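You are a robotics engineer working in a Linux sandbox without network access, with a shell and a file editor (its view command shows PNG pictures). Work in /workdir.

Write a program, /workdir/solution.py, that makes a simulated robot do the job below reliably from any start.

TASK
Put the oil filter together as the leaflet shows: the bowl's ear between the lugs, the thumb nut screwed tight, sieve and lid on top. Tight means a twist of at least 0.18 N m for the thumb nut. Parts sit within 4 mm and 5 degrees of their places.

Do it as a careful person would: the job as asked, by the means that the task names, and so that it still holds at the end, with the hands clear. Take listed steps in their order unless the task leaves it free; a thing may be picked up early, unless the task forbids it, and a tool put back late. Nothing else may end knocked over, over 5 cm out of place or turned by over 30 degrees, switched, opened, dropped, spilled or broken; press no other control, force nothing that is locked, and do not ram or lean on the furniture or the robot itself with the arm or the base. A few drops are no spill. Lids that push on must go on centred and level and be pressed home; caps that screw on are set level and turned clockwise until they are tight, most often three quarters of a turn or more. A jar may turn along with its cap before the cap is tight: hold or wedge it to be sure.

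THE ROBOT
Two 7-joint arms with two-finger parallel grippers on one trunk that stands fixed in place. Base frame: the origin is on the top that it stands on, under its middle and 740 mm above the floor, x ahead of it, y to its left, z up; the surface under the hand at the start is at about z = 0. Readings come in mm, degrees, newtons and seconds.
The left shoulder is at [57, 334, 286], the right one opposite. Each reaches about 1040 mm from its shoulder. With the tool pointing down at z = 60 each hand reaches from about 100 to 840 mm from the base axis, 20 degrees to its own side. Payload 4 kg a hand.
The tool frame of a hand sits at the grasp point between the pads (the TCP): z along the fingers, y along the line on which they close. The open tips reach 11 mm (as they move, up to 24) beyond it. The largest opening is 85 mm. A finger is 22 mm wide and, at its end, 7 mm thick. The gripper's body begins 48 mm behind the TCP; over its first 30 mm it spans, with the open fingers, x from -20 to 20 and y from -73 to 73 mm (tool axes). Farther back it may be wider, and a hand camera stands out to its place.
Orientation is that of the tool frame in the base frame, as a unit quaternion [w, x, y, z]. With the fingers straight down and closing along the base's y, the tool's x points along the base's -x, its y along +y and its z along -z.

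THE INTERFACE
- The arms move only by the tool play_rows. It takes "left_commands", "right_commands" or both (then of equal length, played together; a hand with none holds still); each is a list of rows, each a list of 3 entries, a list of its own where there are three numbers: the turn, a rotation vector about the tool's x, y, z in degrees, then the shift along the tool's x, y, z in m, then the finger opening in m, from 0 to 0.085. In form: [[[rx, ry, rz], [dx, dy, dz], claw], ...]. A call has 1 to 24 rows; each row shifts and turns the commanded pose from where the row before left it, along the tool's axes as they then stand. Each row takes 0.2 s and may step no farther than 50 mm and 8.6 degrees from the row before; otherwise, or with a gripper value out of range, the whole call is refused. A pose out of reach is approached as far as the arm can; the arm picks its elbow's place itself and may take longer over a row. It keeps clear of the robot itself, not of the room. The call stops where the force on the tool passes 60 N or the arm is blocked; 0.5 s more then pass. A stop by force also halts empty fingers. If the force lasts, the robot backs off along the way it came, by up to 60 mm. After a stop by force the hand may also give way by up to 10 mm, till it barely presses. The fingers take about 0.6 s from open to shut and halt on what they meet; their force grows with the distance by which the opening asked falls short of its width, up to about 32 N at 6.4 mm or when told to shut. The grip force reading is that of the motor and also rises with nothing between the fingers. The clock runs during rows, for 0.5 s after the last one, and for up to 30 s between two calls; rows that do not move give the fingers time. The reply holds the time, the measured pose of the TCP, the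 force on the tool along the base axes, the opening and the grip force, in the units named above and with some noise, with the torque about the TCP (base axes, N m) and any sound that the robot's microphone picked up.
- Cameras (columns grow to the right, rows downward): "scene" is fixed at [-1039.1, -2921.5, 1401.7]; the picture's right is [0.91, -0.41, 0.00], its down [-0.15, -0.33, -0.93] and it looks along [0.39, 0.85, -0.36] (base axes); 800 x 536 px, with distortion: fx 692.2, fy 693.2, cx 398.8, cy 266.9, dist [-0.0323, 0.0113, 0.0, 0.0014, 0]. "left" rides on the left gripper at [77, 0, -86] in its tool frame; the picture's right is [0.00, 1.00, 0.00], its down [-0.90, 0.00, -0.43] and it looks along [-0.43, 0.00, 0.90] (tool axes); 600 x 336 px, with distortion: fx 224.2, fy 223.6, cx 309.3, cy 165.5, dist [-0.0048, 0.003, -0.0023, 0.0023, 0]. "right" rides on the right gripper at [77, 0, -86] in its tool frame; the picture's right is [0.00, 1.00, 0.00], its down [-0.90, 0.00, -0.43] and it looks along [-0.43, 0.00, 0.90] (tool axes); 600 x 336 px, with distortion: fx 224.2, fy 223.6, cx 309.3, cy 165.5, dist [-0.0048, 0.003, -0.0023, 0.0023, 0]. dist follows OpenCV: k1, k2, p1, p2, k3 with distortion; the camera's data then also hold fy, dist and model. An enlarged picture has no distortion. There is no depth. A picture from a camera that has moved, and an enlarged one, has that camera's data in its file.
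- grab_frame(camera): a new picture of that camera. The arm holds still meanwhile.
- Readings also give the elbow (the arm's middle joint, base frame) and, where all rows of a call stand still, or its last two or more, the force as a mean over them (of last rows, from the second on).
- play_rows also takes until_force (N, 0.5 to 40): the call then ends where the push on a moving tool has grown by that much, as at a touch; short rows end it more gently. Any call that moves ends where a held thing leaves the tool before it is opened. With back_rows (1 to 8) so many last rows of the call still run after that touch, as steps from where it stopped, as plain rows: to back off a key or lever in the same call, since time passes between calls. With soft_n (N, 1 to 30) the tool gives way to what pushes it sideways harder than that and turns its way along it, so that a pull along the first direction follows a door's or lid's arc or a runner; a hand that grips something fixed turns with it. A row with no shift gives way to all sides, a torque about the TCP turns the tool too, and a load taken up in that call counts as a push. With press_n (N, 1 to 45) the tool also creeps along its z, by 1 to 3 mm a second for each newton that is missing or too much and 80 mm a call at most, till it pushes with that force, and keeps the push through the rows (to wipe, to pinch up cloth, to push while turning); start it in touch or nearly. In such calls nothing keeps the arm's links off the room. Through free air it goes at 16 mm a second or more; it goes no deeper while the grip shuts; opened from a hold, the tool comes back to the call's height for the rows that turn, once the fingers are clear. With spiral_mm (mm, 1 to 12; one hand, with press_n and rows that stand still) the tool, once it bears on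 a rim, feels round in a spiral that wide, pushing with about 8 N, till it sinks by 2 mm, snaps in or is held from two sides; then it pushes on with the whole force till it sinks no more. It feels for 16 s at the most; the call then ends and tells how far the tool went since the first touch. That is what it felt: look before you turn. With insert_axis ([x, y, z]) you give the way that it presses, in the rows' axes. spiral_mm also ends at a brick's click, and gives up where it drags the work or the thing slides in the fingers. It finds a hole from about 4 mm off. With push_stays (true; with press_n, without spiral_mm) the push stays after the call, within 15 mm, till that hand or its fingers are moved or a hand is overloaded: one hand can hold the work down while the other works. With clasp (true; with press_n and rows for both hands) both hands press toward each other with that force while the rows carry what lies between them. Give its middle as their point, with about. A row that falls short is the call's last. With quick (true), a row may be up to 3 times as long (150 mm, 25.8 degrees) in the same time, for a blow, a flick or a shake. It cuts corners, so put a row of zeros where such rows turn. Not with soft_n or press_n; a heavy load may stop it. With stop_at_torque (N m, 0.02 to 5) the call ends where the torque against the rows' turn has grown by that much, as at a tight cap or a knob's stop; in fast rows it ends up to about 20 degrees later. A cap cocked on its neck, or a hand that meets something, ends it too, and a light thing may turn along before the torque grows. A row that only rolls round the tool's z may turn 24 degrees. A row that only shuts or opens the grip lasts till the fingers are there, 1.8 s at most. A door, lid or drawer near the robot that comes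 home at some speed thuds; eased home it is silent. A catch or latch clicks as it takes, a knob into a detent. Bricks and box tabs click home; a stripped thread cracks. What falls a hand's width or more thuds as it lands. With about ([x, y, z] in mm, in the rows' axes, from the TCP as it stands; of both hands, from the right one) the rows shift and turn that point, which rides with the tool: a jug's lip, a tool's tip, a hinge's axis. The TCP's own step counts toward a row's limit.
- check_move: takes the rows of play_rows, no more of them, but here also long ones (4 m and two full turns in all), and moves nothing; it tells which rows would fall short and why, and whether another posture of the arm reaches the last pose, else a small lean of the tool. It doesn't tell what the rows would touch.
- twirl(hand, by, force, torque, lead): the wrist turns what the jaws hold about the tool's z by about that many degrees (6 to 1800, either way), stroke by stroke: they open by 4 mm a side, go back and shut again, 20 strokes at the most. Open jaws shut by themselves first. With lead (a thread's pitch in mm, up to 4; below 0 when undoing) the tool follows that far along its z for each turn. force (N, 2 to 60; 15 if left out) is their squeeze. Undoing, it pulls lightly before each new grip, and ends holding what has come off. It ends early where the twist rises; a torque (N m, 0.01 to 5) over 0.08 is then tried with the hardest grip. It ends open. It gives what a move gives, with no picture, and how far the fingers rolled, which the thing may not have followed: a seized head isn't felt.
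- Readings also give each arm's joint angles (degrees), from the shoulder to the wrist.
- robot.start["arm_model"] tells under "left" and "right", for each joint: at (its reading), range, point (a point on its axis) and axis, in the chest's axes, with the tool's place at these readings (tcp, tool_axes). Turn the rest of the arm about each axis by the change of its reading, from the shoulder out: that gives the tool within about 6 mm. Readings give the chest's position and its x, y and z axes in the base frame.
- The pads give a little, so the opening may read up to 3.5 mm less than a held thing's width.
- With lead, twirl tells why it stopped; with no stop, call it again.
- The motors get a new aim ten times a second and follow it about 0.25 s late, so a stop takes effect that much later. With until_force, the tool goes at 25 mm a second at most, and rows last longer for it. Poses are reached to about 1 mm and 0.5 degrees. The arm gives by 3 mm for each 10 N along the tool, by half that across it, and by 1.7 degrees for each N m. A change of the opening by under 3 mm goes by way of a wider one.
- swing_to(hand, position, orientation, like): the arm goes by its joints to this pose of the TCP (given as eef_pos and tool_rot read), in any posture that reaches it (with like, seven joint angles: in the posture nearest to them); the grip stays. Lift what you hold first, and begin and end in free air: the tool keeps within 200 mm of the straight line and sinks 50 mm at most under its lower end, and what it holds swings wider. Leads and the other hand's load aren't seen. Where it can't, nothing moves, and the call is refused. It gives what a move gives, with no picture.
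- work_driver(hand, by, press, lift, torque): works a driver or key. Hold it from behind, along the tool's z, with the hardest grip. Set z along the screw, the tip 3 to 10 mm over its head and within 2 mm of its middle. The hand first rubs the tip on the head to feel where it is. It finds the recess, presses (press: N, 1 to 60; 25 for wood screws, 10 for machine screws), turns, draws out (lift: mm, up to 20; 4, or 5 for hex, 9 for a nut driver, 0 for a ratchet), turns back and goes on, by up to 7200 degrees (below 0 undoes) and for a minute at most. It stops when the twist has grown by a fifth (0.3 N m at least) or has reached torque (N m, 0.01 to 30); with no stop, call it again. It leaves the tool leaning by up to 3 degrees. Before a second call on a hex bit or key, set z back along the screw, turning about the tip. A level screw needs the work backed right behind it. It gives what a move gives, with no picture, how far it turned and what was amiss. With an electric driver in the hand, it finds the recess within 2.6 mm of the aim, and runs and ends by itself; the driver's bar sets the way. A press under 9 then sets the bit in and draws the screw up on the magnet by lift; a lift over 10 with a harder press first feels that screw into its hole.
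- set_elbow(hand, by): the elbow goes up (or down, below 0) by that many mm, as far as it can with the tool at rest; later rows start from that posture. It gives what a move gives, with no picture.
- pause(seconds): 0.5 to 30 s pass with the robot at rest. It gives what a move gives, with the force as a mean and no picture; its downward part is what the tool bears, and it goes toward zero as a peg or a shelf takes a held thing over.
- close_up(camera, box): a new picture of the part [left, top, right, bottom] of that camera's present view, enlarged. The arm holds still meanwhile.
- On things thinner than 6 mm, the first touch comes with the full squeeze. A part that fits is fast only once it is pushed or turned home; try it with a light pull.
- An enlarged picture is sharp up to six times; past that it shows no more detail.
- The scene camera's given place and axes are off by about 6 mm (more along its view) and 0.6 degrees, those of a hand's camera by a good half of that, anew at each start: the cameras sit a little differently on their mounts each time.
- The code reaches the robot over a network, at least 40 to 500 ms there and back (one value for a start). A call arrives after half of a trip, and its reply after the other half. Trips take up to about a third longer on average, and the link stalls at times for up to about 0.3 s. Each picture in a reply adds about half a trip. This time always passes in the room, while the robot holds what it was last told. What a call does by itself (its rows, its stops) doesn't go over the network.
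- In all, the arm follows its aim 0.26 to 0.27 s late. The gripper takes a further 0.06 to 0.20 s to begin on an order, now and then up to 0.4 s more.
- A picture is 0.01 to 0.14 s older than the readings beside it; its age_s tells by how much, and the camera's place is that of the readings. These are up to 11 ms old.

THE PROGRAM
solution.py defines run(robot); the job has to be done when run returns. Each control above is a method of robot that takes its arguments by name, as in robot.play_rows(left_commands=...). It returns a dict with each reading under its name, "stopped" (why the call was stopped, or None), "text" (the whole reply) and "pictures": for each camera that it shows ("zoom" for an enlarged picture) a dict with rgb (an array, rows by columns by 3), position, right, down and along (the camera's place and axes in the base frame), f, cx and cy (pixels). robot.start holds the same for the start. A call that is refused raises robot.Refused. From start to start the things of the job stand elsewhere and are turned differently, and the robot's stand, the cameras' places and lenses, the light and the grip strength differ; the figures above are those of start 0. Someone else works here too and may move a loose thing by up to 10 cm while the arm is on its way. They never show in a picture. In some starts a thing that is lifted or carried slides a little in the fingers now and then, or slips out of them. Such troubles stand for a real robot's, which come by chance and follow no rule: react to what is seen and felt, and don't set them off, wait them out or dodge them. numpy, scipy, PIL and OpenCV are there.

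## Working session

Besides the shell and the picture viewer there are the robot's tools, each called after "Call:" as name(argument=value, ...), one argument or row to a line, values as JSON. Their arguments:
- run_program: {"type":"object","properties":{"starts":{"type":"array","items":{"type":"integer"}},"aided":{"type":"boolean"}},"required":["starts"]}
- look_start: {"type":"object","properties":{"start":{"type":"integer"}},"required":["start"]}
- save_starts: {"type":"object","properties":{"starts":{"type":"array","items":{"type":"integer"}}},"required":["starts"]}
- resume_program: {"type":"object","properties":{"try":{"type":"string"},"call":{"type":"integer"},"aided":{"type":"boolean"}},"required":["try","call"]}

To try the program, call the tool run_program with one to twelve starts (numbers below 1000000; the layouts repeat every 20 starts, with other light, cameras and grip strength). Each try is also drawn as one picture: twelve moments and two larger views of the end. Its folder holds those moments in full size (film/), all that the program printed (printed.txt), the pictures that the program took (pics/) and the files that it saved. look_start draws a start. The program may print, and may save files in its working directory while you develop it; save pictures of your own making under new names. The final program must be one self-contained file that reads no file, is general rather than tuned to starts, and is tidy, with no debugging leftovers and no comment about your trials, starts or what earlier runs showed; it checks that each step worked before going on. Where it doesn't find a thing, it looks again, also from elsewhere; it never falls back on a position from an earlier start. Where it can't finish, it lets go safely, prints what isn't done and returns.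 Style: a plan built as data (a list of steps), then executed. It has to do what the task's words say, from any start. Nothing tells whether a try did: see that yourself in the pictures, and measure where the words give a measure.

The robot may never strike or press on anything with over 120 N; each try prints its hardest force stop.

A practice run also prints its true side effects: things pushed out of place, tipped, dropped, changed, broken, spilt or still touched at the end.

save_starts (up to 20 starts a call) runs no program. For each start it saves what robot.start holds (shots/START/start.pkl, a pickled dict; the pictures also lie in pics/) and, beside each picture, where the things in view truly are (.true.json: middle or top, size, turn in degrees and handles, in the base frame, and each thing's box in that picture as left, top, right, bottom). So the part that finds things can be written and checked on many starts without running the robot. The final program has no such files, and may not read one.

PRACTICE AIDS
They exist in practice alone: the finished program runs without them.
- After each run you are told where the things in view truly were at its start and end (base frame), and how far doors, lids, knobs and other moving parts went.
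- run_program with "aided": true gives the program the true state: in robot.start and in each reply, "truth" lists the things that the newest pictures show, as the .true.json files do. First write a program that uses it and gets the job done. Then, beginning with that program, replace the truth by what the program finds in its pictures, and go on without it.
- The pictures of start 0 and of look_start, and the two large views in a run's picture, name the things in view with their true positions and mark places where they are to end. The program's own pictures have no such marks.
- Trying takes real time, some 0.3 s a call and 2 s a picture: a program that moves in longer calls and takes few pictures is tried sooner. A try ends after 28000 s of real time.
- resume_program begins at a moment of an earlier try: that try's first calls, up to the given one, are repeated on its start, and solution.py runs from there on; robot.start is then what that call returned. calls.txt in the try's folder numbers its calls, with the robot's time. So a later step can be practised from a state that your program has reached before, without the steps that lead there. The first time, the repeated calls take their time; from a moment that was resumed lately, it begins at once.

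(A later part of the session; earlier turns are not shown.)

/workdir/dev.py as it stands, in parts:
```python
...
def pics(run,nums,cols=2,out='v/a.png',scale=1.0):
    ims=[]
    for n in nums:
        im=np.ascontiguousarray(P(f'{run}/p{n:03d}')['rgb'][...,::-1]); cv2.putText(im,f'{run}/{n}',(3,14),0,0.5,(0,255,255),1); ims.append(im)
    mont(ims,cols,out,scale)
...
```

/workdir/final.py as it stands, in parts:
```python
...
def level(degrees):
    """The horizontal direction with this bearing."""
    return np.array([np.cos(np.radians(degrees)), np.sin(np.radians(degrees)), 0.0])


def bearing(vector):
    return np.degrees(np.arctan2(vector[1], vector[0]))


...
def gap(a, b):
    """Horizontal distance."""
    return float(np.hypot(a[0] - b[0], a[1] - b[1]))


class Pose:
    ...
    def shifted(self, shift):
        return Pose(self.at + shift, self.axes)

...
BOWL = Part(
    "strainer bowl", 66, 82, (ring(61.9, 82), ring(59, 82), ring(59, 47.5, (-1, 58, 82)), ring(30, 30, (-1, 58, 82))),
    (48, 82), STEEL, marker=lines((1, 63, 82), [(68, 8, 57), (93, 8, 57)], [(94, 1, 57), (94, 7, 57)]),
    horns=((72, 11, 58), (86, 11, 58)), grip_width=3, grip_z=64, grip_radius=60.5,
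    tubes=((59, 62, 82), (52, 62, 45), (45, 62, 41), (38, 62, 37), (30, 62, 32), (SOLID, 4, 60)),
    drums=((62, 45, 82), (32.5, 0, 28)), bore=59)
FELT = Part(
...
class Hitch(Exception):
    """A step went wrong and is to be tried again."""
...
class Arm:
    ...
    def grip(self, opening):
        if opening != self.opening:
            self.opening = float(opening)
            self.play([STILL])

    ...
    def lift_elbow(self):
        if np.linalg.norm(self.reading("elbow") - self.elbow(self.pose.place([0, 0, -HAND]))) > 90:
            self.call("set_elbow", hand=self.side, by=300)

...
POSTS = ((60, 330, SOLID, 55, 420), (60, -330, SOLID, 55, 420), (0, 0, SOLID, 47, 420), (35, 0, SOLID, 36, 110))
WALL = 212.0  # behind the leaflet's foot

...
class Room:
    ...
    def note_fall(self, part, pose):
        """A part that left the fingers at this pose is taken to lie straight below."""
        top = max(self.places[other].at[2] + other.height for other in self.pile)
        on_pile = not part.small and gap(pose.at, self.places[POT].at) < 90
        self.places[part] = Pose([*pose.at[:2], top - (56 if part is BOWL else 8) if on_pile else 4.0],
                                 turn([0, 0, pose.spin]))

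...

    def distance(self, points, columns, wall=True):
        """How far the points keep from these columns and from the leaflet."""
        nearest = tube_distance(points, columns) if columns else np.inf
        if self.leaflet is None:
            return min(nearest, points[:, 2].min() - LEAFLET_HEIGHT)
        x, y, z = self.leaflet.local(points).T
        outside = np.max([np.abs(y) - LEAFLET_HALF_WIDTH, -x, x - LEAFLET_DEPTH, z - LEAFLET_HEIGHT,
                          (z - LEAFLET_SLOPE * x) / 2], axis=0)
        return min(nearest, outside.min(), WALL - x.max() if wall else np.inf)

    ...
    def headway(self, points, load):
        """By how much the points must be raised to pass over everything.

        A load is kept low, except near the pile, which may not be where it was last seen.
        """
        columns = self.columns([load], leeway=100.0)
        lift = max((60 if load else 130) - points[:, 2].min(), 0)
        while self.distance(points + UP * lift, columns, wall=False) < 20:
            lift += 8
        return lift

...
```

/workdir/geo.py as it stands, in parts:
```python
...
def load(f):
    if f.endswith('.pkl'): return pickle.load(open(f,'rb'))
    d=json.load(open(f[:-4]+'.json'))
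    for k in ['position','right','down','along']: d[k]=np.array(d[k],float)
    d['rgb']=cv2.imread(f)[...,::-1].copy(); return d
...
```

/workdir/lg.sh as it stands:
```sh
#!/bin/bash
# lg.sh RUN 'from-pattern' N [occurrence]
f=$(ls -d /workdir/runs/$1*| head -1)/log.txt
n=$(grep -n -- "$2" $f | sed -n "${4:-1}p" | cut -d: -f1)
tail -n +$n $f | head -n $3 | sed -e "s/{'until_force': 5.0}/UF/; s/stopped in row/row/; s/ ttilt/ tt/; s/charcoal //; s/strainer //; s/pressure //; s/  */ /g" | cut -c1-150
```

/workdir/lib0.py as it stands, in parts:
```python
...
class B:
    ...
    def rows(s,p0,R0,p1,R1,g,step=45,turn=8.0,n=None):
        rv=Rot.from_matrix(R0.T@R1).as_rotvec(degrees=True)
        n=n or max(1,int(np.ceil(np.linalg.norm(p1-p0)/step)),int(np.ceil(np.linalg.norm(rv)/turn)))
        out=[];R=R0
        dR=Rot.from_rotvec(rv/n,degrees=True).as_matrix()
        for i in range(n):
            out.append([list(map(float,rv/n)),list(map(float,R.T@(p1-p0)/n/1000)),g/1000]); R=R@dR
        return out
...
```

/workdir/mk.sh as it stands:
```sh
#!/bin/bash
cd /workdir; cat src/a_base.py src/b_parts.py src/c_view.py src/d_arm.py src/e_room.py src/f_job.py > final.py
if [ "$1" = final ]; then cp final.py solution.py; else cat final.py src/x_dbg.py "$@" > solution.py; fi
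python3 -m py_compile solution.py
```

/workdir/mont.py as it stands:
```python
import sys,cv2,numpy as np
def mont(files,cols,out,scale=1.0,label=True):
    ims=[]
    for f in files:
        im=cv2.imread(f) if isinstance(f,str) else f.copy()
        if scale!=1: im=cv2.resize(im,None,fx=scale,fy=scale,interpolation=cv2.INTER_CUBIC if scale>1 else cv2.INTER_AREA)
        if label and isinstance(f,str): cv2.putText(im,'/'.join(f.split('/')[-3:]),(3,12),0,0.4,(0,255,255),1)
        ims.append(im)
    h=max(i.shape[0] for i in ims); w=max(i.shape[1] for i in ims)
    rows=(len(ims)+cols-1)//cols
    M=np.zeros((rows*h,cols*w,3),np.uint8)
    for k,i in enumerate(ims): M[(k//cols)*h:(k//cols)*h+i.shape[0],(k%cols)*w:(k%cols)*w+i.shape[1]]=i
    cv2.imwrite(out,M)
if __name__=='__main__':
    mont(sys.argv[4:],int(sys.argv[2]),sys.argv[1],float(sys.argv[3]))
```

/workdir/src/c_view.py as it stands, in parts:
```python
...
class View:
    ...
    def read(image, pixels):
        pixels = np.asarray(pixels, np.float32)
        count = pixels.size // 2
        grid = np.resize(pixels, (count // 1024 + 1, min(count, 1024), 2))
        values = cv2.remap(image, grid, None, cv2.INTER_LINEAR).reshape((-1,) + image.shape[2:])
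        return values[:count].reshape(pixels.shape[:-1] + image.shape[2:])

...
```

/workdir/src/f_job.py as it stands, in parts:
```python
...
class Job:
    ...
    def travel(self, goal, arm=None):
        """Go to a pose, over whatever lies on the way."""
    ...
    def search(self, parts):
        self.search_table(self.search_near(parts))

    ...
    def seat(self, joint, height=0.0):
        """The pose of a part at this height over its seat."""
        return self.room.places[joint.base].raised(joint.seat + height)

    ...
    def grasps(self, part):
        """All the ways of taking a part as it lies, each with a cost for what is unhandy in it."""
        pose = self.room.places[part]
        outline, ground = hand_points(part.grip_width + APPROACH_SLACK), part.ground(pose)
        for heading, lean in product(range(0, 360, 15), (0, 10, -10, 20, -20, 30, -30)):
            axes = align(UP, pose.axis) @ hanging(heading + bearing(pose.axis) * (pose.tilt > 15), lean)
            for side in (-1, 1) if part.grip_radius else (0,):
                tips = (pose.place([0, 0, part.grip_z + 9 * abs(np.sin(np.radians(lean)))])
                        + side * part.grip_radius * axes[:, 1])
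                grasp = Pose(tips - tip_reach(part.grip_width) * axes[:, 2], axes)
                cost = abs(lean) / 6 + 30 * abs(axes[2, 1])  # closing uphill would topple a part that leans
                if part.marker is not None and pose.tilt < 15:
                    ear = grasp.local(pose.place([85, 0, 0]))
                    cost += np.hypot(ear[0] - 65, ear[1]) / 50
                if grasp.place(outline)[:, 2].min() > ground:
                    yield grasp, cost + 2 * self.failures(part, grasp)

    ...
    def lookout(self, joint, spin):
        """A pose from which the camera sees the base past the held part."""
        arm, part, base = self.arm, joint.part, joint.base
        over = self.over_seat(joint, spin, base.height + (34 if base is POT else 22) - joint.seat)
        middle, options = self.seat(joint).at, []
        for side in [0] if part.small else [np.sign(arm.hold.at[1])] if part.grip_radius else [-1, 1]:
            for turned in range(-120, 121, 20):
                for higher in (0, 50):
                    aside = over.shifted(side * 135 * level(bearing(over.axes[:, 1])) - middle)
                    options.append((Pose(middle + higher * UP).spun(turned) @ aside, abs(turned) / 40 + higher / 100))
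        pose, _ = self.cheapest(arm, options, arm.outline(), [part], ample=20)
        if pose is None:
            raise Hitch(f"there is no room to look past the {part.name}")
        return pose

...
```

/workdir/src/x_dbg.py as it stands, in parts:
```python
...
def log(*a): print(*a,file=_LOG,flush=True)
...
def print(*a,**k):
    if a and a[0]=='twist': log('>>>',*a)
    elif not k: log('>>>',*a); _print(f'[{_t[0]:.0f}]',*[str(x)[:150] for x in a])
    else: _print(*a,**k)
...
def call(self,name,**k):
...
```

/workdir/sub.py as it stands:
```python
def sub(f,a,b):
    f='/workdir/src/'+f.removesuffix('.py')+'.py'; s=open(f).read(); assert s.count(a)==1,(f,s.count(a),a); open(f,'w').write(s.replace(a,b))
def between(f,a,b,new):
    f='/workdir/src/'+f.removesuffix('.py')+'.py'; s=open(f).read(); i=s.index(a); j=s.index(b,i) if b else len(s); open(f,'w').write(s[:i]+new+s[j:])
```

```bash
cd /workdir; ./lg.sh 026_start148 '^pick strainer' 150 | grep -v "miss \|close_up\|spin str" | cut -c1-175
```

```text
pick bowl
hover bowl
study bowl
 #60 l play 19 t=171.2 [183. 456.7 270.8] roll -15 lean 0.3 w 85.1 F [ 0.5 -0.4 0.4] T [ 0.03 -0.05 0. ] J [ 8 -23 35 127 14 72 -11] dE 135 
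 fit bowl [186.72 460.89 7.85] tilt 0.4 spin -0.00 sup 0.78 seen 1.00 err [ 0.2 0.5 -0.2] tt 0 tyaw 172.0
 fit bowl [186.46 460.47 7.64] tilt 0.0 spin 0.00 sup 0.77 seen 1.00 err [ 0.1 0.3 -0.4] tt 0 tyaw 172.0
 spin bowl 171.82
plan_grasp bowl 
 -> left [186.46 520.97 95.84] roll 124 lean 0 0.2s
 #62 l set_ 0 {'hand': 'left', 'by': 300} t=175.6 [183.4 456.4 269.7] roll -15 lean 0.4 w 85.1 F [-0.4 0.7 -0.5] T [0.02 0.04 0.02] J [-34 -16 8 127 3
 text ['left hand out of reach, approached as far as the arm can: row 1']
 #63 l play 24 t=181.2 [221.7 518. 166.7] roll 119 lean 0.3 w 85.1 F [-0.7 0.4 -0.6] T [-0.02 0.02 0. ] J [ -35 4 16 133 -2 43 -117] dE 3 
 #64 l play 3 t=182.4 [187.8 522.2 157.9] roll 124 lean 0.3 w 85.1 F [ 0.1 -0.5 0.2] T [0. 0.01 0.01] J [ -38 3 20 136 -2 41 -121] dE 3 
 fit bowl [186.52 460.62 7.65] tilt 0.2 spin 171.82 sup 0.89 seen 0.92 err [ 0.3 0.6 -0.4] tt 0 tyaw 172.0
 fit bowl [186.73 460.68 7.6 ] tilt 0.0 spin 171.82 sup 0.89 seen 0.92 err [ 0.4 0.6 -0.4] tt 0 tyaw 172.0
 #66 l play 1 t=186.2 [188.3 523.3 158.2] roll 124 lean 0.4 w 14.9 F [-0.9 0.7 0.1] T [ 0.02 0.03 -0.04] J [ -38 3 20 136 -2 41 -121] dE 3 
 #67 l play 1 t=187.0 [187.2 520. 124.5] roll 124 lean 0.3 w 14.9 F [-0.3 1.1 0.3] T [-0.02 0.01 0. ] J [ -39 9 19 140 -5 32 -118] dE 11 
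 #68 l play 15 UF t=190.6 [185.7 521.3 96.2] roll 123 lean 0.4 w 14.9 F [0.6 0.9 0.5] T [ 0.01 -0.01 -0.01] J [ -42 14 18 142 -11 24 -111] dE 22 
 #69 l play 1 t=191.8 [186. 522. 96.3] roll 123 lean 0.4 w 3.0 F [ 0.3 1. -0.7] T [ 0.11 -0.04 0.03] J [ -43 14 17 143 -11 24 -110] dE 18 
 #70 l play 3 t=192.9 [186.7 523.1 115.1] roll 123 lean 0.3 w 3.0 F [ 0. -0.2 -1.8] T [ 0.12 0. -0.06] J [ -41 11 19 141 -8 29 -114] dE 16 
 fit bowl [186.13 463.08 26.4 ] tilt 0.6 spin 171.73 sup 0.89 seen 0.62 err [-0.8 0.3 -0.6] tt 0 tyaw 171.0
 spin bowl 171.41
place bowl
sight_base bowl 
 #72 l play 24 t=196.7 [243.8 511.1 214.6] roll 118 lean 0.2 w 0.1 F [ 1. 0.3 -0.6] T [-0.02 -0.02 0.03] J [ -30 0 14 126 0 54 -118] dE 6 STOP row 7 (
>>> set the bowl in the pot, its ear between the lugs: the bowl has left the fingers
let_go
 #73 l play 1 t=197.7 [243.6 511.2 214.6] roll 118 lean 0.2 w 8.0 F [-0.6 -0.9 0.4] T [ 0. 0.03 -0.04] J [ -30 0 14 126 0 54 -118] dE 6 
 #74 l play 1 t=198.5 [243.6 511.2 214.6] roll 118 lean 0.2 w 8.0 F [0.5 0.2 0. ] T [ 0. 0.02 -0.01] J [ -30 0 14 126 0 54 -118] dE 6 
recover bowl
 #75 l play 1 t=199.9 [243.6 511.2 214.5] roll 118 lean 0.2 w 85.1 F [ 0.4 -0.1 0.1] T [ 0.02 0.04 -0.02] J [ -30 0 14 126 0 54 -118] dE 6 
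 #76 l play 24 t=205.4 [283.8 481. 271.1] roll -38 lean 12.2 w 85.1 F [-0.4 0. 0.2] T [ 0.01 0.02 -0.01] J [-22 -7 22 121 -10 61 52] dE 29 
 #77 l play 6 t=207.2 [184. 472.4 280.6] roll -72 lean 15.0 w 84.8 F [ 0.3 0.2 -0.2] T [-0.01 0.02 -0.01] J [-26 -21 32 127 -4 68 80] dE 120 
 #78 l grab_frame
 fit bowl [188.91 481.91 7.43] tilt 0.5 spin 153.67 sup 0.79 seen 0.99 err [-0.5 -0.6 -0.6] tt 0 tyaw 165.0
 fit bowl [188.36 481.94 7.22] tilt 0.0 spin 153.67 sup 0.77 seen 1.00 err [-0.7 -0.6 -0.8] tt 0 tyaw 165.0
 -> recover False
pick bowl
hover bowl
study bowl
 #80 l set_ 0 {'hand': 'left', 'by': 300} t=210.8 [184.5 472.5 280.8] roll -72 lean 14.9 w 84.8 F [ 0.4 -0.5 0.4] T [ 0.01 -0.02 0. ] J [-37 -19 25 12
 text ['left hand out of reach, approached as far as the arm can: row 1']
 #81 l play 9 t=213.2 [139.4 502.8 262.5] roll -90 lean 15.2 w 84.8 F [ 0.3 -0.8 0.6] T [ 0.04 0.03 -0.01] J [-40 -15 38 127 -6 68 104] dE 81 
 fit bowl [188.48 482.27 7.71] tilt 0.5 spin 153.67 sup 0.77 seen 1.00 err [-0.7 -0.5 -0.3] tt 0 tyaw 165.0
 fit bowl [188.27 481.83 7.77] tilt 0.0 spin 153.67 sup 0.78 seen 1.00 err [-0.8 -0.7 -0.2] tt 0 tyaw 165.0
 spin bowl 165.34
plan_grasp bowl 
 -> left [188.27 542.33 95.97] roll 121 lean 0 0.2s
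 #83 l play 24 t=221.1 [239.8 534. 190.6] roll 65 lean 4.0 w 85.1 F [0.1 0.3 0. ] T [0.04 0.02 0. ] J [-31 4 23 128 -7 48 -54] dE 6 
 #84 l play 10 t=223.6 [187.7 545.2 158.1] roll 121 lean 0.1 w 84.8 F [ 0.2 -0.1 0.9] T [-0.01 0.01 -0.02] J [ -29 6 33 134 -5 41 -114] dE 17 
 fit bowl [188.12 481.91 7.46] tilt 0.3 spin 165.34 sup 0.89 seen 0.91 err [-0.7 -0.5 -0.5] tt 0 tyaw 165.0
 fit bowl [188.51 481.91 7.34] tilt 0.0 spin 165.34 sup 0.88 seen 0.91 err [-0.5 -0.6 -0.7] tt 0 tyaw 165.0
 #86 l play 1 t=227.1 [187.7 544.6 158.2] roll 121 lean 0.1 w 14.7 F [-0.1 0.3 0.5] T [0.03 0.01 0. ] J [ -29 6 33 134 -5 41 -114] dE 17 
 #87 l play 1 t=227.8 [187.7 543. 123.5] roll 121 lean 0.2 w 14.7 F [ 0.3 -0.3 0.1] T [ 0.06 0. -0.06] J [ -32 12 32 138 -11 33 -107] dE 32 
 #88 l play 14 UF t=231.2 [191.7 542. 96.2] roll 122 lean 0.1 w 14.7 F [ 0.4 0.5 -0.1] T [-0.03 -0.02 0.01] J [ -35 17 28 140 -18 26 -102] dE 43 
 #89 l play 1 t=232.2 [192.1 543. 96.1] roll 122 lean 0.3 w 3.1 F [ 0.4 -0.9 0.4] T [0.02 0.06 0. ] J [ -35 17 29 139 -18 27 -102] dE 41 
 #90 l play 3 t=233.4 [190.6 542.8 116.4] roll 122 lean 0.4 w 3.1 F [ 0. 0.2 -1. ] T [0.11 0.03 0. ] J [ -32 13 32 138 -13 31 -107] dE 38 
 fit bowl [190.36 483.96 27.25] tilt 0.4 spin 165.29 sup 0.83 seen 0.62 err [-0.7 0.4 -0.7] tt 0 tyaw 169.0
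 spin bowl 169.01
place bowl
sight_base bowl 
 #92 l play 24 t=237.3 [258. 512.6 173.2] roll 108 lean 0.2 w 0.1 F [ 0. 0.7 -0.2] T [0.02 0.03 0.02] J [ -20 6 26 129 -4 45 -103] dE 14 STOP row 8 (l
>>> set the bowl in the pot, its ear between the lugs: the bowl has left the fingers
let_go
 #93 l play 1 t=238.3 [257.8 512.7 173. ] roll 108 lean 0.2 w 8.0 F [ 0.8 0.5 -0.2] T [-0.02 -0.02 0. ] J [ -20 6 26 129 -4 45 -103] dE 14 
 #94 l play 1 t=239.1 [257.8 512.7 172.9] roll 108 lean 0.2 w 8.0 F [ 0.3 0.8 -0.3] T [-0.03 0.01 -0.02] J [ -20 6 26 129 -4 45 -103] dE 16 
recover bowl
 #95 l play 1 t=240.5 [257.8 512.7 172.9] roll 108 lean 0.2 w 85.1 F [-1. 0.2 0. ] T [-0.02 0.02 0.01] J [ -20 6 26 129 -4 45 -103] dE 16 
 #96 l play 24 t=246.1 [246.2 481.5 277.3] roll -58 lean 13.9 w 85.1 F [-0.6 -0.6 0.1] T [-0.02 0.01 0.03] J [-17 -14 32 124 -7 63 70] dE 67 
 #97 l play 3 t=247.3 [180.5 480.6 283.1] roll -73 lean 15.2 w 85.1 F [ 0.5 -0.2 -0.4] T [-0.02 -0.01 0.01] J [-20 -22 37 126 -2 68 78] dE 136 
 #98 l grab_frame
 fit bowl [199.98 570.7 7.42] tilt 0.2 spin 138.95 sup 0.88 seen 0.92 err [-0.5 0.1 -0.6] tt 0 tyaw 170.0
 fit bowl [199.77 570.76 7.38] tilt 0.0 spin 138.95 sup 0.88 seen 0.92 err [-0.5 0.1 -0.6] tt 0 tyaw 170.0
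 -> recover False
pick bowl
hover bowl
study bowl
 #100 l set_ 0 {'hand': 'left', 'by': 300} t=252.4 [180.9 480.4 282.8] roll -73 lean 15.2 w 85.1 F [0.4 0. 0.8] T [-0.01 0. -0.05] J [-67 -15 7 126 -1
 text ['left hand out of reach, approached as far as the arm can: row 1']
 #101 l play 11 t=255.2 [154.3 582.7 260.8] roll -85 lean 14.8 w 85.1 F [0. 1.5 0.3] T [-0.02 0.01 0.03] J [-70 -1 16 119 -16 66 108] dE 6 
 fit bowl [200.28 570.92 7.6 ] tilt 0.4 spin 138.95 sup 0.83 seen 1.00 err [-0.3 0.2 -0.4] tt 0 tyaw 170.0
 fit bowl [199.89 570.81 7.55] tilt 0.0 spin 138.95 sup 0.81 seen 1.00 err [-0.4 0.1 -0.5] tt 0 tyaw 170.0
 spin bowl 169.22
plan_grasp bowl 
 -> left [184.24 629.24 95.75] roll 128 lean 0 0.4s
 #103 l play 24 t=263.1 [175.2 618.5 188.8] roll 73 lean 3.7 w 85.1 F [ 0.9 -0.3 0.9] T [ 0.01 -0.03 -0.01] J [-58 9 16 121 -8 50 -62] dE 13 
 #104 l play 9 t=265.4 [183.3 630.4 159.2] roll 128 lean 0.1 w 85.1 F [-0.1 0.6 0. ] T [0.04 0.01 0.03] J [ -46 15 26 122 -9 45 -118] dE 34 
 fit bowl [199.7 570.78 7.57] tilt 0.4 spin 169.22 sup 0.88 seen 0.91 err [-0.4 0.3 -0.4] tt 0 tyaw 170.0
 fit bowl [200.05 570.96 7.46] tilt 0.0 spin 169.22 sup 0.87 seen 0.91 err [-0.2 0.3 -0.5] tt 0 tyaw 170.0
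 #106 l play 1 t=268.9 [183.4 630.9 159.1] roll 128 lean 0.2 w 15.0 F [-1.2 0.3 -0.6] T [0.01 0. 0. ] J [ -46 15 26 122 -9 45 -118] dE 34 
 #107 l play 2 t=269.9 [183.3 629.5 124.4] roll 127 lean 0.1 w 15.0 F [ 0.1 -0.7 0.4] T [ 0.01 -0.02 0. ] J [ -48 19 24 125 -13 38 -114] dE 39 
 #108 l play 15 UF t=273.5 [184.6 629.5 95.7] roll 128 lean 0.1 w 15.0 F [-0.8 0.6 0.5] T [-0.01 0.04 0. ] J [ -50 23 22 127 -16 33 -110] dE 41 
 #109 l play 1 t=274.7 [184.9 630.2 95.7] roll 127 lean 0.2 w 3.1 F [-0.8 1. 0.2] T [ 0.02 -0.01 0.05] J [ -51 23 22 127 -16 32 -110] dE 41 
 #110 l play 3 t=275.9 [185.6 628.3 115.6] roll 128 lean 0.2 w 3.1 F [-0.1 -0.3 -3. ] T [ 0.1 -0.01 0. ] J [ -48 20 24 126 -14 36 -112] dE 42 
 fit bowl [200.45 570.61 26.79] tilt 0.6 spin 169.19 sup 0.89 seen 0.63 err [-0.4 0. -0.2] tt 0 tyaw 170.0
 spin bowl 170.41
place bowl
sight_base bowl 
 #112 l play 24 t=279.4 [192.1 576.1 150.2] roll 106 lean 0.4 w 0.0 F [-1.2 0.2 -0.5] T [ 0.05 0.03 -0.04] J [ -46 10 19 130 -6 40 -100] dE 17 STOP ro
>>> set the bowl in the pot, its ear between the lugs: the bowl has left the fingers
let_go
 #113 l play 1 t=280.9 [191.8 576.1 150.1] roll 106 lean 0.4 w 8.0 F [-0.7 -0.2 0.2] T [0.04 0.02 0.03] J [ -46 10 19 130 -6 40 -100] dE 18 
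 #114 l play 1 t=281.7 [191.9 576.1 154.3] roll 106 lean 0.4 w 8.0 F [ 0.3 0.1 -0.1] T [-0.01 -0.02 -0.02] J [ -46 10 19 130 -5 41 -100] dE 11 
recover bowl
 #115 l play 1 t=283.1 [191.9 576.1 154.1] roll 106 lean 0.4 w 85.2 F [-0.9 -0.5 1. ] T [-0.03 -0.01 -0.01] J [ -46 10 19 130 -5 41 -100] dE 17 
 #116 l play 24 t=288.6 [218. 524.5 275. ] roll -58 lean 14.0 w 85.2 F [ 0.1 -0.1 0.1] T [ 0. -0.01 0.02] J [-43 -11 20 124 -10 61 74] dE 35 
 #117 l play 5 t=290.2 [130.7 519.2 280.4] roll -72 lean 15.1 w 85.2 F [0.1 0.2 0.4] T [ 0.04 -0.01 0.01] J [-48 -18 32 126 -6 68 84] dE 95 
 #118 l grab_frame
examine bowl 
 #119 l set_ 0 {'hand': 'left', 'by': 300} t=292.4 [131. 519.4 280.7] roll -72 lean 14.9 w 85.2 F [-0.3 0.1 0.3] T [0.01 0.01 0.02] J [-69 -15 18 126 
 text ['left hand out of reach, approached as far as the arm can: row 1']
 #120 l play 15 t=296.1 [162.5 660. 222.8] roll -121 lean 0.1 w 85.2 F [ 0. -0.2 0. ] T [-0.01 0.01 0.02] J [-60 11 15 112 -3 58 124] dE 13 
 #122 l play 13 t=299.5 [161.2 655.1 223. ] roll -46 lean 0.4 w 85.2 F [-0.8 0.4 0. ] T [-0.03 -0.01 0.02] J [-51 10 25 113 -5 58 52] dE 26 
 #124 l play 15 t=303.4 [168.4 650.4 223.8] roll 46 lean 0.3 w 85.2 F [1.2 0.1 0.8] T [ 0.01 -0.01 -0.02] J [-42 10 35 113 -7 58 -37] dE 34 
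```

View /workdir/runs/026_start148/film.png

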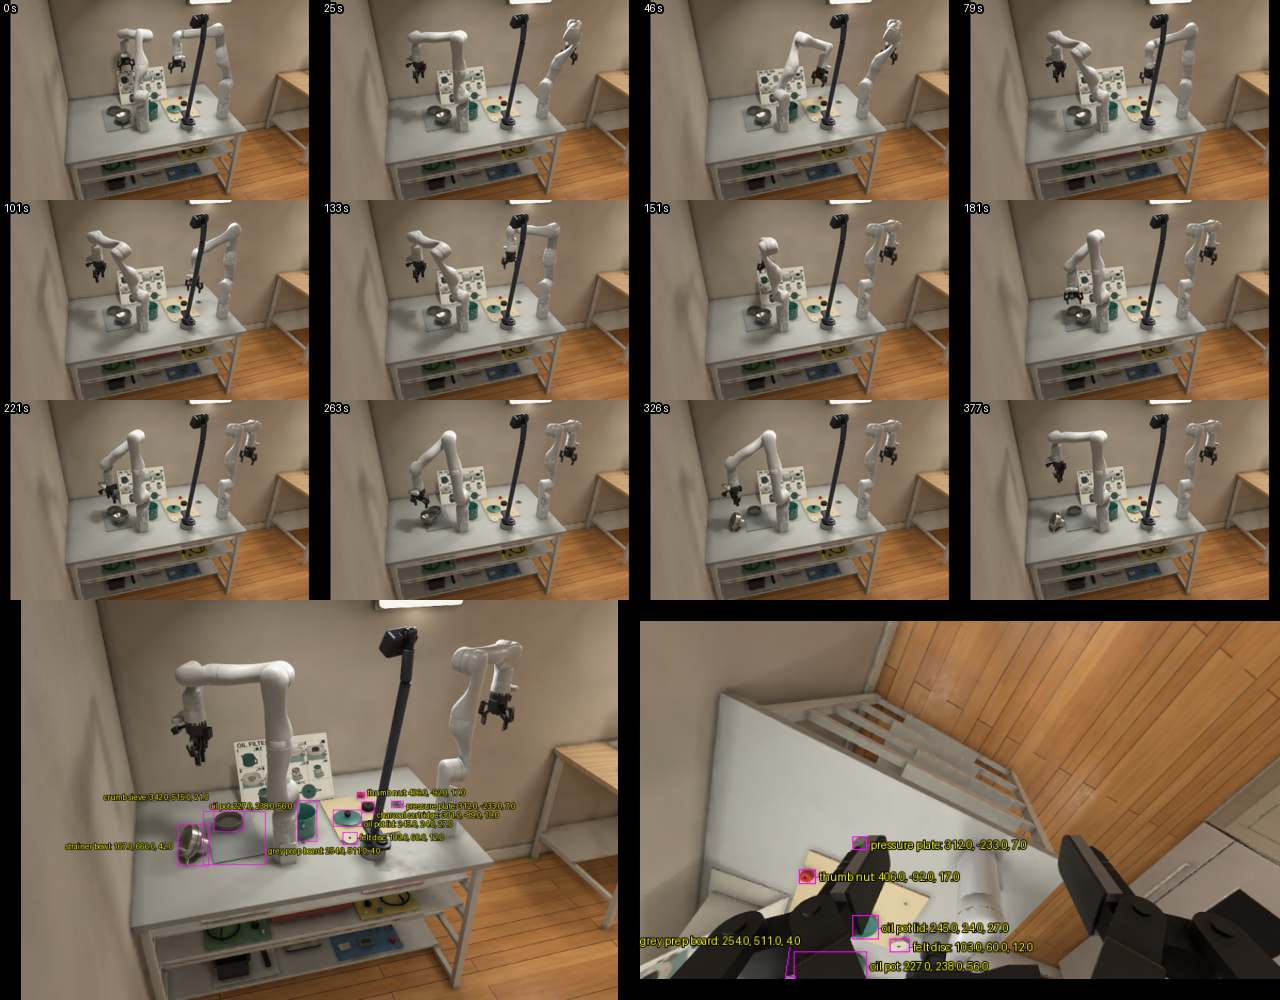

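```bash
cd /workdir && cat > t_slip.py <<'E'
import glob,re
for f in sorted(glob.glob('runs/0[12][0-9]_*/log.txt')):
    L=open(f).read().split('\n'); ctx=''
    calls=[]
    for i,l in enumerate(L):
        if l and not l.startswith((' ','>')): ctx=l.split()[0]
        if re.match(r'\s+#\d+ . play',l): calls.append(l)
        if l.startswith('>>>') and 'has left the fingers' in l:
            a,b=calls[-2],calls[-1]
            pa=re.search(r't=\S+ \[(.*?)\]',a)[1].split(); pb=re.search(r't=\S+ \[(.*?)\]',b)[1].split()
            print(f[5:18].strip('/l'),l.split('the ')[-2].split(' has')[0][-9:],ctx,'rows',b.split()[3],'d',[round(float(y)-float(x)) for x,y in zip(pa,pb)],'z',pb[2],b.split('STOP')[-1][:24] if 'STOP' in b else '')
E
python3 t_slip.py; grep -h "STOP.*\(row [0-9]* (left\)" runs/026_start148/log.txt | sed 's/.*STOP//' | sort | uniq -c; grep -A1 "#72 " runs/026_start148/log.txt | tail -1 | cut -c1-600
```

```text
018_start41 iner bowl sight_base rows 18 d [34, -86, 98] z 212.4  stopped in row 8 (left 
018_start41 felt disc sight_base rows 20 d [54, 103, 58] z 104.  stopped in row 9 (left 
018_start41 cartridge sight_base rows 23 d [-16, 477, 134] z 183.7  stopped in row 23 (righ
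018_start45 thumb nut plan_grasp rows 3 d [0, -1, 23] z 56.4 
019_start49 cartridge sight_base rows 20 d [-181, 248, 134] z 181.7  stopped in row 17 (righ
021_start59 felt disc sight_base rows 22 d [120, 326, 132] z 176.5  stopped in row 22 (left
021_start63 iner bowl sight_base rows 24 d [21, -35, 34] z 151.5  stopped in row 7 (left 
021_start64 cartridge sight_base rows 24 d [34, 228, 64] z 113.2  stopped in row 13 (righ
021_start64 l pot lid sight_base rows 19 d [6, 91, 138] z 213.3  stopped in row 9 (left 
021_start64 l pot lid sight_base rows 19 d [4, 85, 136] z 212.6  stopped in row 9 (left 
021_start64 l pot lid sight_base rows 19 d [8, 151, 139] z 214.7  stopped in row 12 (left
023_start109 iner bowl line_up rows 1 d [0, 0, -1] z 193.3  stopped in row 1 (left 
023_start112 ure plate place rows 22 d [-38, 87, 40] z 87.8  stopped in row 7 (right
023_start70 felt disc sight_base rows 24 d [143, 55, 37] z 78.5  stopped in row 10 (left
024_start120 iner bowl sight_base rows 24 d [9, -16, 96] z 213.6  stopped in row 7 (left 
024_start120 cartridge sight_base rows 13 d [49, 23, 127] z 177.8  stopped in row 8 (left 
024_start122 iner bowl sight_base rows 23 d [40, -44, 101] z 217.6  stopped in row 7 (left 
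024_start122 iner bowl sight_base rows 24 d [17, -42, 48] z 161.  stopped in row 8 (left 
024_start130 iner bowl sight_base rows 24 d [84, -141, 98] z 212.3  stopped in row 15 (left
024_start130 cartridge sight_base rows 23 d [-270, 325, 135] z 181.4  stopped in row 20 (righ
025_start106 cartridge plan_grasp rows 3 d [0, 0, 20] z 48.3  stopped in row 3 (right
025_start106 l pot lid sight_base rows 19 d [-11, 185, 139] z 215.3  stopped in row 13 (left
025_start106 l pot lid plan_grasp rows 3 d [0, 0, 21] z 75. 
025_start122 iner bowl line_up rows 24 d [117, -9, 4] z 228.5  stopped in row 11 (left
025_start122 thumb nut plan_grasp rows 3 d [0, -1, 20] z 55.1 
025_start130 l pot lid sight_base rows 17 d [3, 230, 139] z 214.9  stopped in row 14 (left
025_start133 cartridge sight_base rows 16 d [-52, 151, 124] z 182.5  stopped in row 11 (righ
025_start133 l pot lid sight_base rows 18 d [10, 41, 137] z 212.7  stopped in row 7 (left 
025_start59 iner bowl sight_base rows 20 d [41, -46, 33] z 149.1  stopped in row 7 (left 
025_start70 cartridge sight_base rows 23 d [2, 0, 1] z 50.5  stopped in row 1 (right
026_start142 iner bowl line_up rows 18 d [98, -9, -40] z 182.5  stopped in row 18 (left
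026_start148 iner bowl sight_base rows 24 d [57, -12, 100] z 214.6  stopped in row 7 (left 
026_start148 iner bowl sight_base rows 24 d [67, -30, 57] z 173.2  stopped in row 8 (left 
026_start148 iner bowl sight_base rows 24 d [6, -52, 35] z 150.2  stopped in row 7 (left 
026_start151 umb sieve place rows 11 d [-64, -56, 122] z 188.8  stopped in row 8 (left 
      1  stopped in row 10 (left hand): the arm was blocked (forearm on something outside); the commanded pose is now the measured one 
      2  stopped in row 7 (left hand): the held thing left the tool; the commanded pose is now the measured one 
      1  stopped in row 8 (left hand): the held thing left the tool; the commanded pose is now the measured one 
      1  stopped in row 9 (left hand): the arm was blocked (hand on something outside); the commanded pose is now the measured one 
>>> set the bowl in the pot, its ear between the lugs: the strainer bowl has left the fingers
```

```bash
cd /workdir && for s in 140 142 143 145 148 149 150; do echo "== $s"; grep "anyfit\|^>>>" runs/026_start$s/log.txt | cut -c1-150 | sed 's/set the bowl in the pot, its ear between the lugs//'; done
```

```text
== 140
>>> DROP strainer bowl mode 2 from [358. 442. 127.] off pile 183 call 76
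>>> : dropped on purpose
      anyfit strainer bowl 3 None true ([332.0, 401.0, 59.0], 58) 60s
      anyfit strainer bowl 3 None true ([332.0, 401.0, 59.0], 58) 60s
      anyfit strainer bowl 3 None true ([332.0, 401.0, 59.0], 58) 44s
      anyfit strainer bowl 3 None true ([332.0, 401.0, 59.0], 58) 34s
      anyfit strainer bowl 3 None true ([332.0, 401.0, 59.0], 58) 37s
      anyfit strainer bowl 3 [313.  375.5  32.7] tilt 82 true ([332.0, 401.0, 59.0], 58) 18s
>>> : no hand can get at the strainer bowl as it lies
      anyfit strainer bowl 3 None true ([332.0, 401.0, 59.0], 58) 19s
      anyfit strainer bowl 3 [313.6 376.8  35.5] tilt 79 true ([332.0, 401.0, 59.0], 58) 23s
>>> : no hand can get at the strainer bowl as it lies
      anyfit strainer bowl 3 [314.9 373.1  33.3] tilt 79 true ([332.0, 401.0, 59.0], 58) 20s
>>> : no hand can get at the strainer bowl as it lies
      anyfit strainer bowl 3 [313.3 377.3  33.9] tilt 79 true ([332.0, 401.0, 59.0], 58) 22s
>>> : no hand can get at the strainer bowl as it lies
>>> Not done: ; set the sieve on the bowl; put the lid on; take the hands clear
== 142
>>> DROP strainer bowl mode 0 from [257. 253. 134.] off pile 15 call 78
>>> : dropped on purpose
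>>> : the strainer bowl has left the fingers
      anyfit strainer bowl 3 None true ([248.0, 318.0, 141.0], 0) 49s
      anyfit strainer bowl 3 None true ([248.0, 318.0, 141.0], 0) 39s
      anyfit strainer bowl 3 None true ([248.0, 318.0, 141.0], 0) 28s
      anyfit strainer bowl 3 None true ([248.0, 318.0, 141.0], 0) 35s
      anyfit strainer bowl 3 [265.2 375.2  53.1] tilt 87 true ([248.0, 318.0, 141.0], 0) 27s
>>> : no hand can get at the strainer bowl as it lies
      anyfit strainer bowl 3 [254.1 312.5 125.5] tilt 18 true ([248.0, 318.0, 141.0], 0) 24s
>>> : the fingers missed the strainer bowl
>>> RECOVERED strainer bowl
== 143
>>> DROP strainer bowl mode 2 from [308. 383.  65.] off pile 259 call 72
>>> : dropped on purpose
      anyfit strainer bowl 3 None true ([297.0, 315.0, 66.0], 66) 56s
      anyfit strainer bowl 3 None true ([297.0, 315.0, 66.0], 66) 55s
      anyfit strainer bowl 3 [239.4 404.7  67.6] tilt 77 true ([297.0, 315.0, 66.0], 66) 22s
>>> : no hand can get at the strainer bowl as it lies
      anyfit strainer bowl 3 None true ([297.0, 315.0, 66.0], 66) 22s
      anyfit strainer bowl 3 None true ([297.0, 315.0, 66.0], 66) 27s
      anyfit strainer bowl 3 None true ([297.0, 315.0, 66.0], 66) 49s
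      anyfit strainer bowl 3 None true ([297.0, 315.0, 66.0], 66) 25s
      anyfit strainer bowl 3 [288.9 357.2  60. ] tilt 84 true ([297.0, 315.0, 66.0], 66) 18s
>>> : no hand can get at the strainer bowl as it lies
      anyfit strainer bowl 3 [229.8 341.2  36. ] tilt 75 true ([297.0, 315.0, 66.0], 66) 20s
>>> : no hand can get at the strainer bowl as it lies
      anyfit strainer bowl 3 None true ([297.0, 315.0, 66.0], 66) 20s
>>> : the right hand was held up: it fell short
>>> Not done: ; set the sieve on the bowl; put the lid on; take the hands clear
== 145
>>> : the fingers missed the strainer bowl
>>> DROP strainer bowl mode 0 from [298. 256. 132.] off pile 80 call 92
>>> : dropped on purpose
      anyfit strainer bowl 3 [332.5  93.7  59.6] tilt 85 true ([228.0, 206.0, 42.0], 57) 43s
>>> : no hand can get at the strainer bowl as it lies
      anyfit strainer bowl 3 [258.9 263.1  42.3] tilt 66 true ([228.0, 206.0, 42.0], 57) 55s
>>> : the fingers missed the strainer bowl
      anyfit strainer bowl 3 [352.8  96.7  50. ] tilt 81 true ([228.0, 206.0, 42.0], 57) 32s
>>> : no hand can get at the strainer bowl as it lies
>>> Not done: ; set the sieve on the bowl; put the lid on; take the hands clear
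== 148
>>> : the strainer bowl has left the fingers
>>> : the strainer bowl has left the fingers
>>> : the strainer bowl has left the fingers
      anyfit strainer bowl 3 [177.5 662.   49.8] tilt 57 true ([167.0, 666.0, 42.0], 57) 58s
>>> : the left hand was held up: stopped in row 9 (left hand): the arm was blocked (hand on something
      anyfit strainer bowl 3 [177.5 661.8  49.6] tilt 58 true ([167.0, 666.0, 42.0], 57) 41s
>>> : the left hand was held up: stopped in row 10 (left hand): the arm was blocked (forearm on somet
>>> Not done: ; set the sieve on the bowl; put the lid on; take the hands clear
== 149
>>> DROP crumb sieve mode 0 from [306. 271. 152.] off pile 58 call 116
>>> set the sieve on the bowl: dropped on purpose
      anyfit crumb sieve 3 None true ([350.0, 285.0, 57.0], 64) 45s
      anyfit crumb sieve 3 [348.7 284.6  56.9] tilt 64 true ([350.0, 285.0, 57.0], 64) 47s
>>> RECOVERED crumb sieve
== 150
>>> : the strainer bowl is no longer where it was
>>> DROP oil pot lid mode 1 from [347. 326. 167.] off pile 109 call 141
>>> put the lid on: dropped on purpose
      anyfit oil pot lid 3 [381.1 327.9  34.8] tilt 31 true ([385.0, 336.0, 22.0], 150) 24s
>>> put the lid on: the fingers missed the oil pot lid
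      anyfit oil pot lid 3 [380.7 327.2  35.5] tilt 33 true ([385.0, 336.0, 22.0], 150) 19s
>>> put the lid on: no hand can get at the oil pot lid as it lies
      anyfit oil pot lid 3 [380.7 327.9  34.7] tilt 30 true ([385.0, 336.0, 22.0], 150) 19s
>>> put the lid on: the fingers missed the oil pot lid
      anyfit oil pot lid 3 [380.5 325.6  39.6] tilt 30 true ([385.0, 336.0, 22.0], 150) 25s
>>> put the lid on: the fingers missed the oil pot lid
>>> Not done: put the lid on; take the hands clear
```

```bash
cd /workdir && grep -B3 "blocked" runs/026_start148/log.txt | grep "#" | cut -c1-170; cat > t_w.py <<'E'
exec(open('/workdir/dev.py').read()); exec(open('/workdir/src/d_arm.py').read())
st=pickle.load(open(glob.glob('shots/*/start.pkl')[0],'rb')); print(st['arm_model']['left'].keys() if isinstance(st['arm_model']['left'],dict) else st['arm_model']['left'][:1])
print(st['arm_model']['left'])
E
python3 t_w.py | cut -c1-1500; grep -h "grab_frame" runs/026_start148/log.txt | tr '\n' ' '; python3 -c "
exec(open('dev.py').read()); pics('026_start148',[118,121,123,125],2)"
```

```text
  #126 l play 1  t=326.4 [168.8 650.3 223.9] roll 46 lean 0.3 w 26.9 F [ 0.9 -0.1  0.5] T [-0.03 -0.01  0.  ] J [-42  10  35 113  -7  58 -37] dE 34  
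  #127 l play 16  t=328.8 [134.9 689.8 213.9] roll 26 lean 33.9 w 26.9 F [ 0.2  0.  -0.3] T [-0.02  0.02  0.04] J [-68  40  29  81 -18  98  -5] dE 71 STOP stopped in row 
  #138 l play 1  t=369.9 [176.9 643.7 221.7] roll 46 lean 0.3 w 26.6 F [ 0.7 -0.3  0.6] T [0.02 0.01 0.  ] J [-48  10  26 114  -5  58 -39] dE 23  
  #139 l play 16  t=373.1 [209.3 678.1 221.9] roll 37 lean 34.5 w 26.6 F [-1.  -0.3  0.8] T [ 0.07  0.   -0.01] J [-64  38  21  80 -19  99 -16] dE 49 STOP stopped in row 
dict_keys(['at', 'range', 'point', 'axis', 'slides', 'tcp', 'tool_axes'])
{'at': [-4.76, 20.36, -41.15, 91.66, 13.84, 73.2, 141.34], 'range': [[-175.0, 175.0], [-126.0, 126.0], [-175.0, 175.0], [2.0, 145.0], [-175.0, 175.0], [-117.0, 117.0], [-175.0, 175.0]], 'point': [[60.0, 330.0, -128.3], [59.6, 335.4, 0.0], [132.0, 347.8, 197.3], [201.4, 348.7, 396.0], [353.7, 219.0, 337.2], [432.8, 155.6, 306.6], [432.7, 155.4, 139.1]], 'axis': [[0.0, 0.0, -1.0], [-0.0829, 0.9966, 0.0], [0.3467, 0.0288, 0.9375], [0.5524, 0.8015, -0.229], [0.7477, -0.5978, -0.289], [0.6245, 0.781, 0.0001], [0.0001, 0.0, -1.0]], 'slides': [False, False, False, False, False, False, False], 'tcp': [432.7, 155.4, -2.9], 'tool_axes': [[-1.0, -0.0003, -0.0001], [-0.0003, 1.0, 0.0], [0.0001, 0.0, -1.0]]}
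  #4 r grab_frame   #38 r grab_frame   #44 r grab_frame   #50 l grab_frame   #55 l grab_frame   #78 l grab_frame   #98 l grab_frame   #118 l grab_frame   #131 l grab_frame 
```

View /workdir/v/a.png

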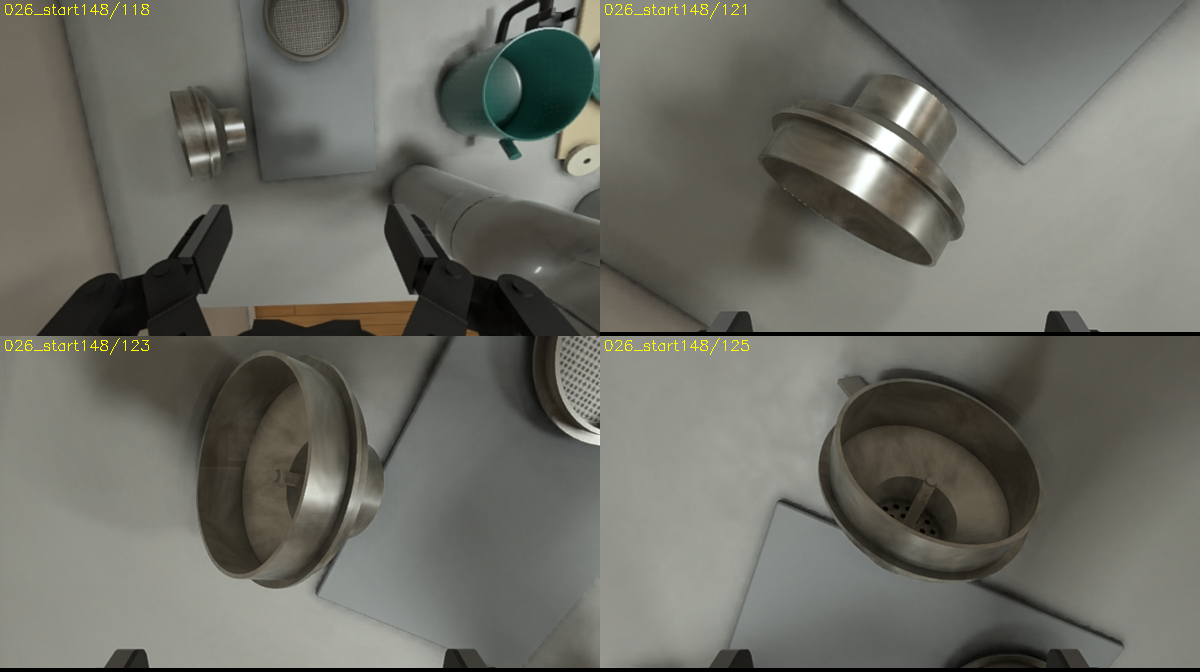

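```bash
cd /workdir && rm -rf src_bak3 && cp -r src src_bak3 && python3 - <<'E'
from sub import *
sub('b_parts',"grip_width=3, grip_z=64, grip_radius=60.5,","grip_width=8, grip_z=38,")
sub('b_parts',"drums=((62, 45, 82), (32.5, 0, 28)), bore=59","drums=((66, 56, 58), (62, 45, 82), (32.5, 0, 28)), bore=59")
sub('e_room',"WALL = 212.0  # behind the leaflet's foot","BACK_WALL, LEFT_WALL = 212.0, 600.0  # counted from the middle of the leaflet's foot")
sub('e_room',"WALL - x.max() if wall else np.inf)","min(BACK_WALL - x.max(), LEFT_WALL - y.max()) if walls else np.inf)")
sub('e_room',"def distance(self, points, columns, wall=True):","def distance(self, points, columns, walls=True):")
sub('e_room',"wall=False","walls=False")
sub('e_room','"""How far the points keep from these columns and from the leaflet."""','"""How far the points keep from these columns, from the leaflet and from the walls."""')
sub('f_job',"cost = abs(lean) / 6 + 30 * abs(axes[2, 1])  # closing uphill would topple a part that leans",
 "cost = abs(lean) / 15 + (180 - grasp.tilt) / 10 + 30 * abs(axes[2, 1])  # closing uphill topples it")
sub('f_job',"""        middle, options = self.seat(joint).at, []
""","""        middle, options = self.seat(joint).at, []
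        back = -45 * level(bearing(over.axes[:, 0])) * (part is BOWL)
""")
sub('f_job',"aside = over.shifted(side * 135 * level(bearing(over.axes[:, 1])) - middle)","aside = over.shifted(side * 135 * level(bearing(over.axes[:, 1])) + back - middle)")
E
cat > src/y_drop.py <<'E'

# practice only: let go of one part in mid-move, then let the program recover; ends after that part is in place
class _End(Exception): pass
_sb=Job.sight_base; _D={}
_CHOICE=[BOWL]; _SKIP_SMALL=True; _TIMES=2
def sight_base(self,joint,spin):
    if not _D:
        rng=np.random.default_rng(int(abs(self.arms['left'].lens['f'])*1000)+int(self.arms['left'].lens['rgb'].sum())%1000)
        _D.update(part=_CHOICE[rng.integers(len(_CHOICE))],rng=rng,done=0)
    if joint.part is not _D['part'] or _D['done']>=_TIMES: return _sb(self,joint,spin)
    _D['done']+=1
    arm=self.arm; goal=self.lookout(joint,spin); call=arm.call
    def dropping(name,**k):
        if name!='play_rows': return call(name,**k)
        key=f'{arm.side}_commands'; rows=k[key]; n=int(_D['rng'].integers(min(3,len(rows)-1),len(rows)))
        k[key]=rows[:n]+[[a,b,(joint.part.grip_width+8)/1000] for a,b,c in rows[n:n+4]]
        call(name,**k); del arm.call
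        pose=arm.pose@arm.hold; arm.load=None; arm.opening=1; arm.grip(0)
        self.room.note_fall(joint.part,pose)
        print('DROP',joint.part.name,f'row {n}/{len(rows)} at',pose.at.round(),'off pile',round(gap(pose.at,self.seat(joint).at)),'call',_N[0])
        raise Hitch('dropped on purpose')
    arm.lift_elbow(); arm.call=dropping
    self.travel(goal)
Job.sight_base=sight_base
_as=Job.assemble
def assemble(self,joint):
    _as(self,joint)
    if _D.get('done'): print('RECOVERED',joint.part.name); raise _End
PLAN=tuple((n,assemble if a is _as else a,*r) for n,a,*r in PLAN if not (_SKIP_SMALL and (a is Job.tighten or r and isinstance(r[0],Joint) and r[0].part.small)))
TRIES=5
_run=run
def run(robot):
    try: _run(robot)
    except _End: pass
E
./mk.sh src/y_drop.py
```

```text
(no output)
```

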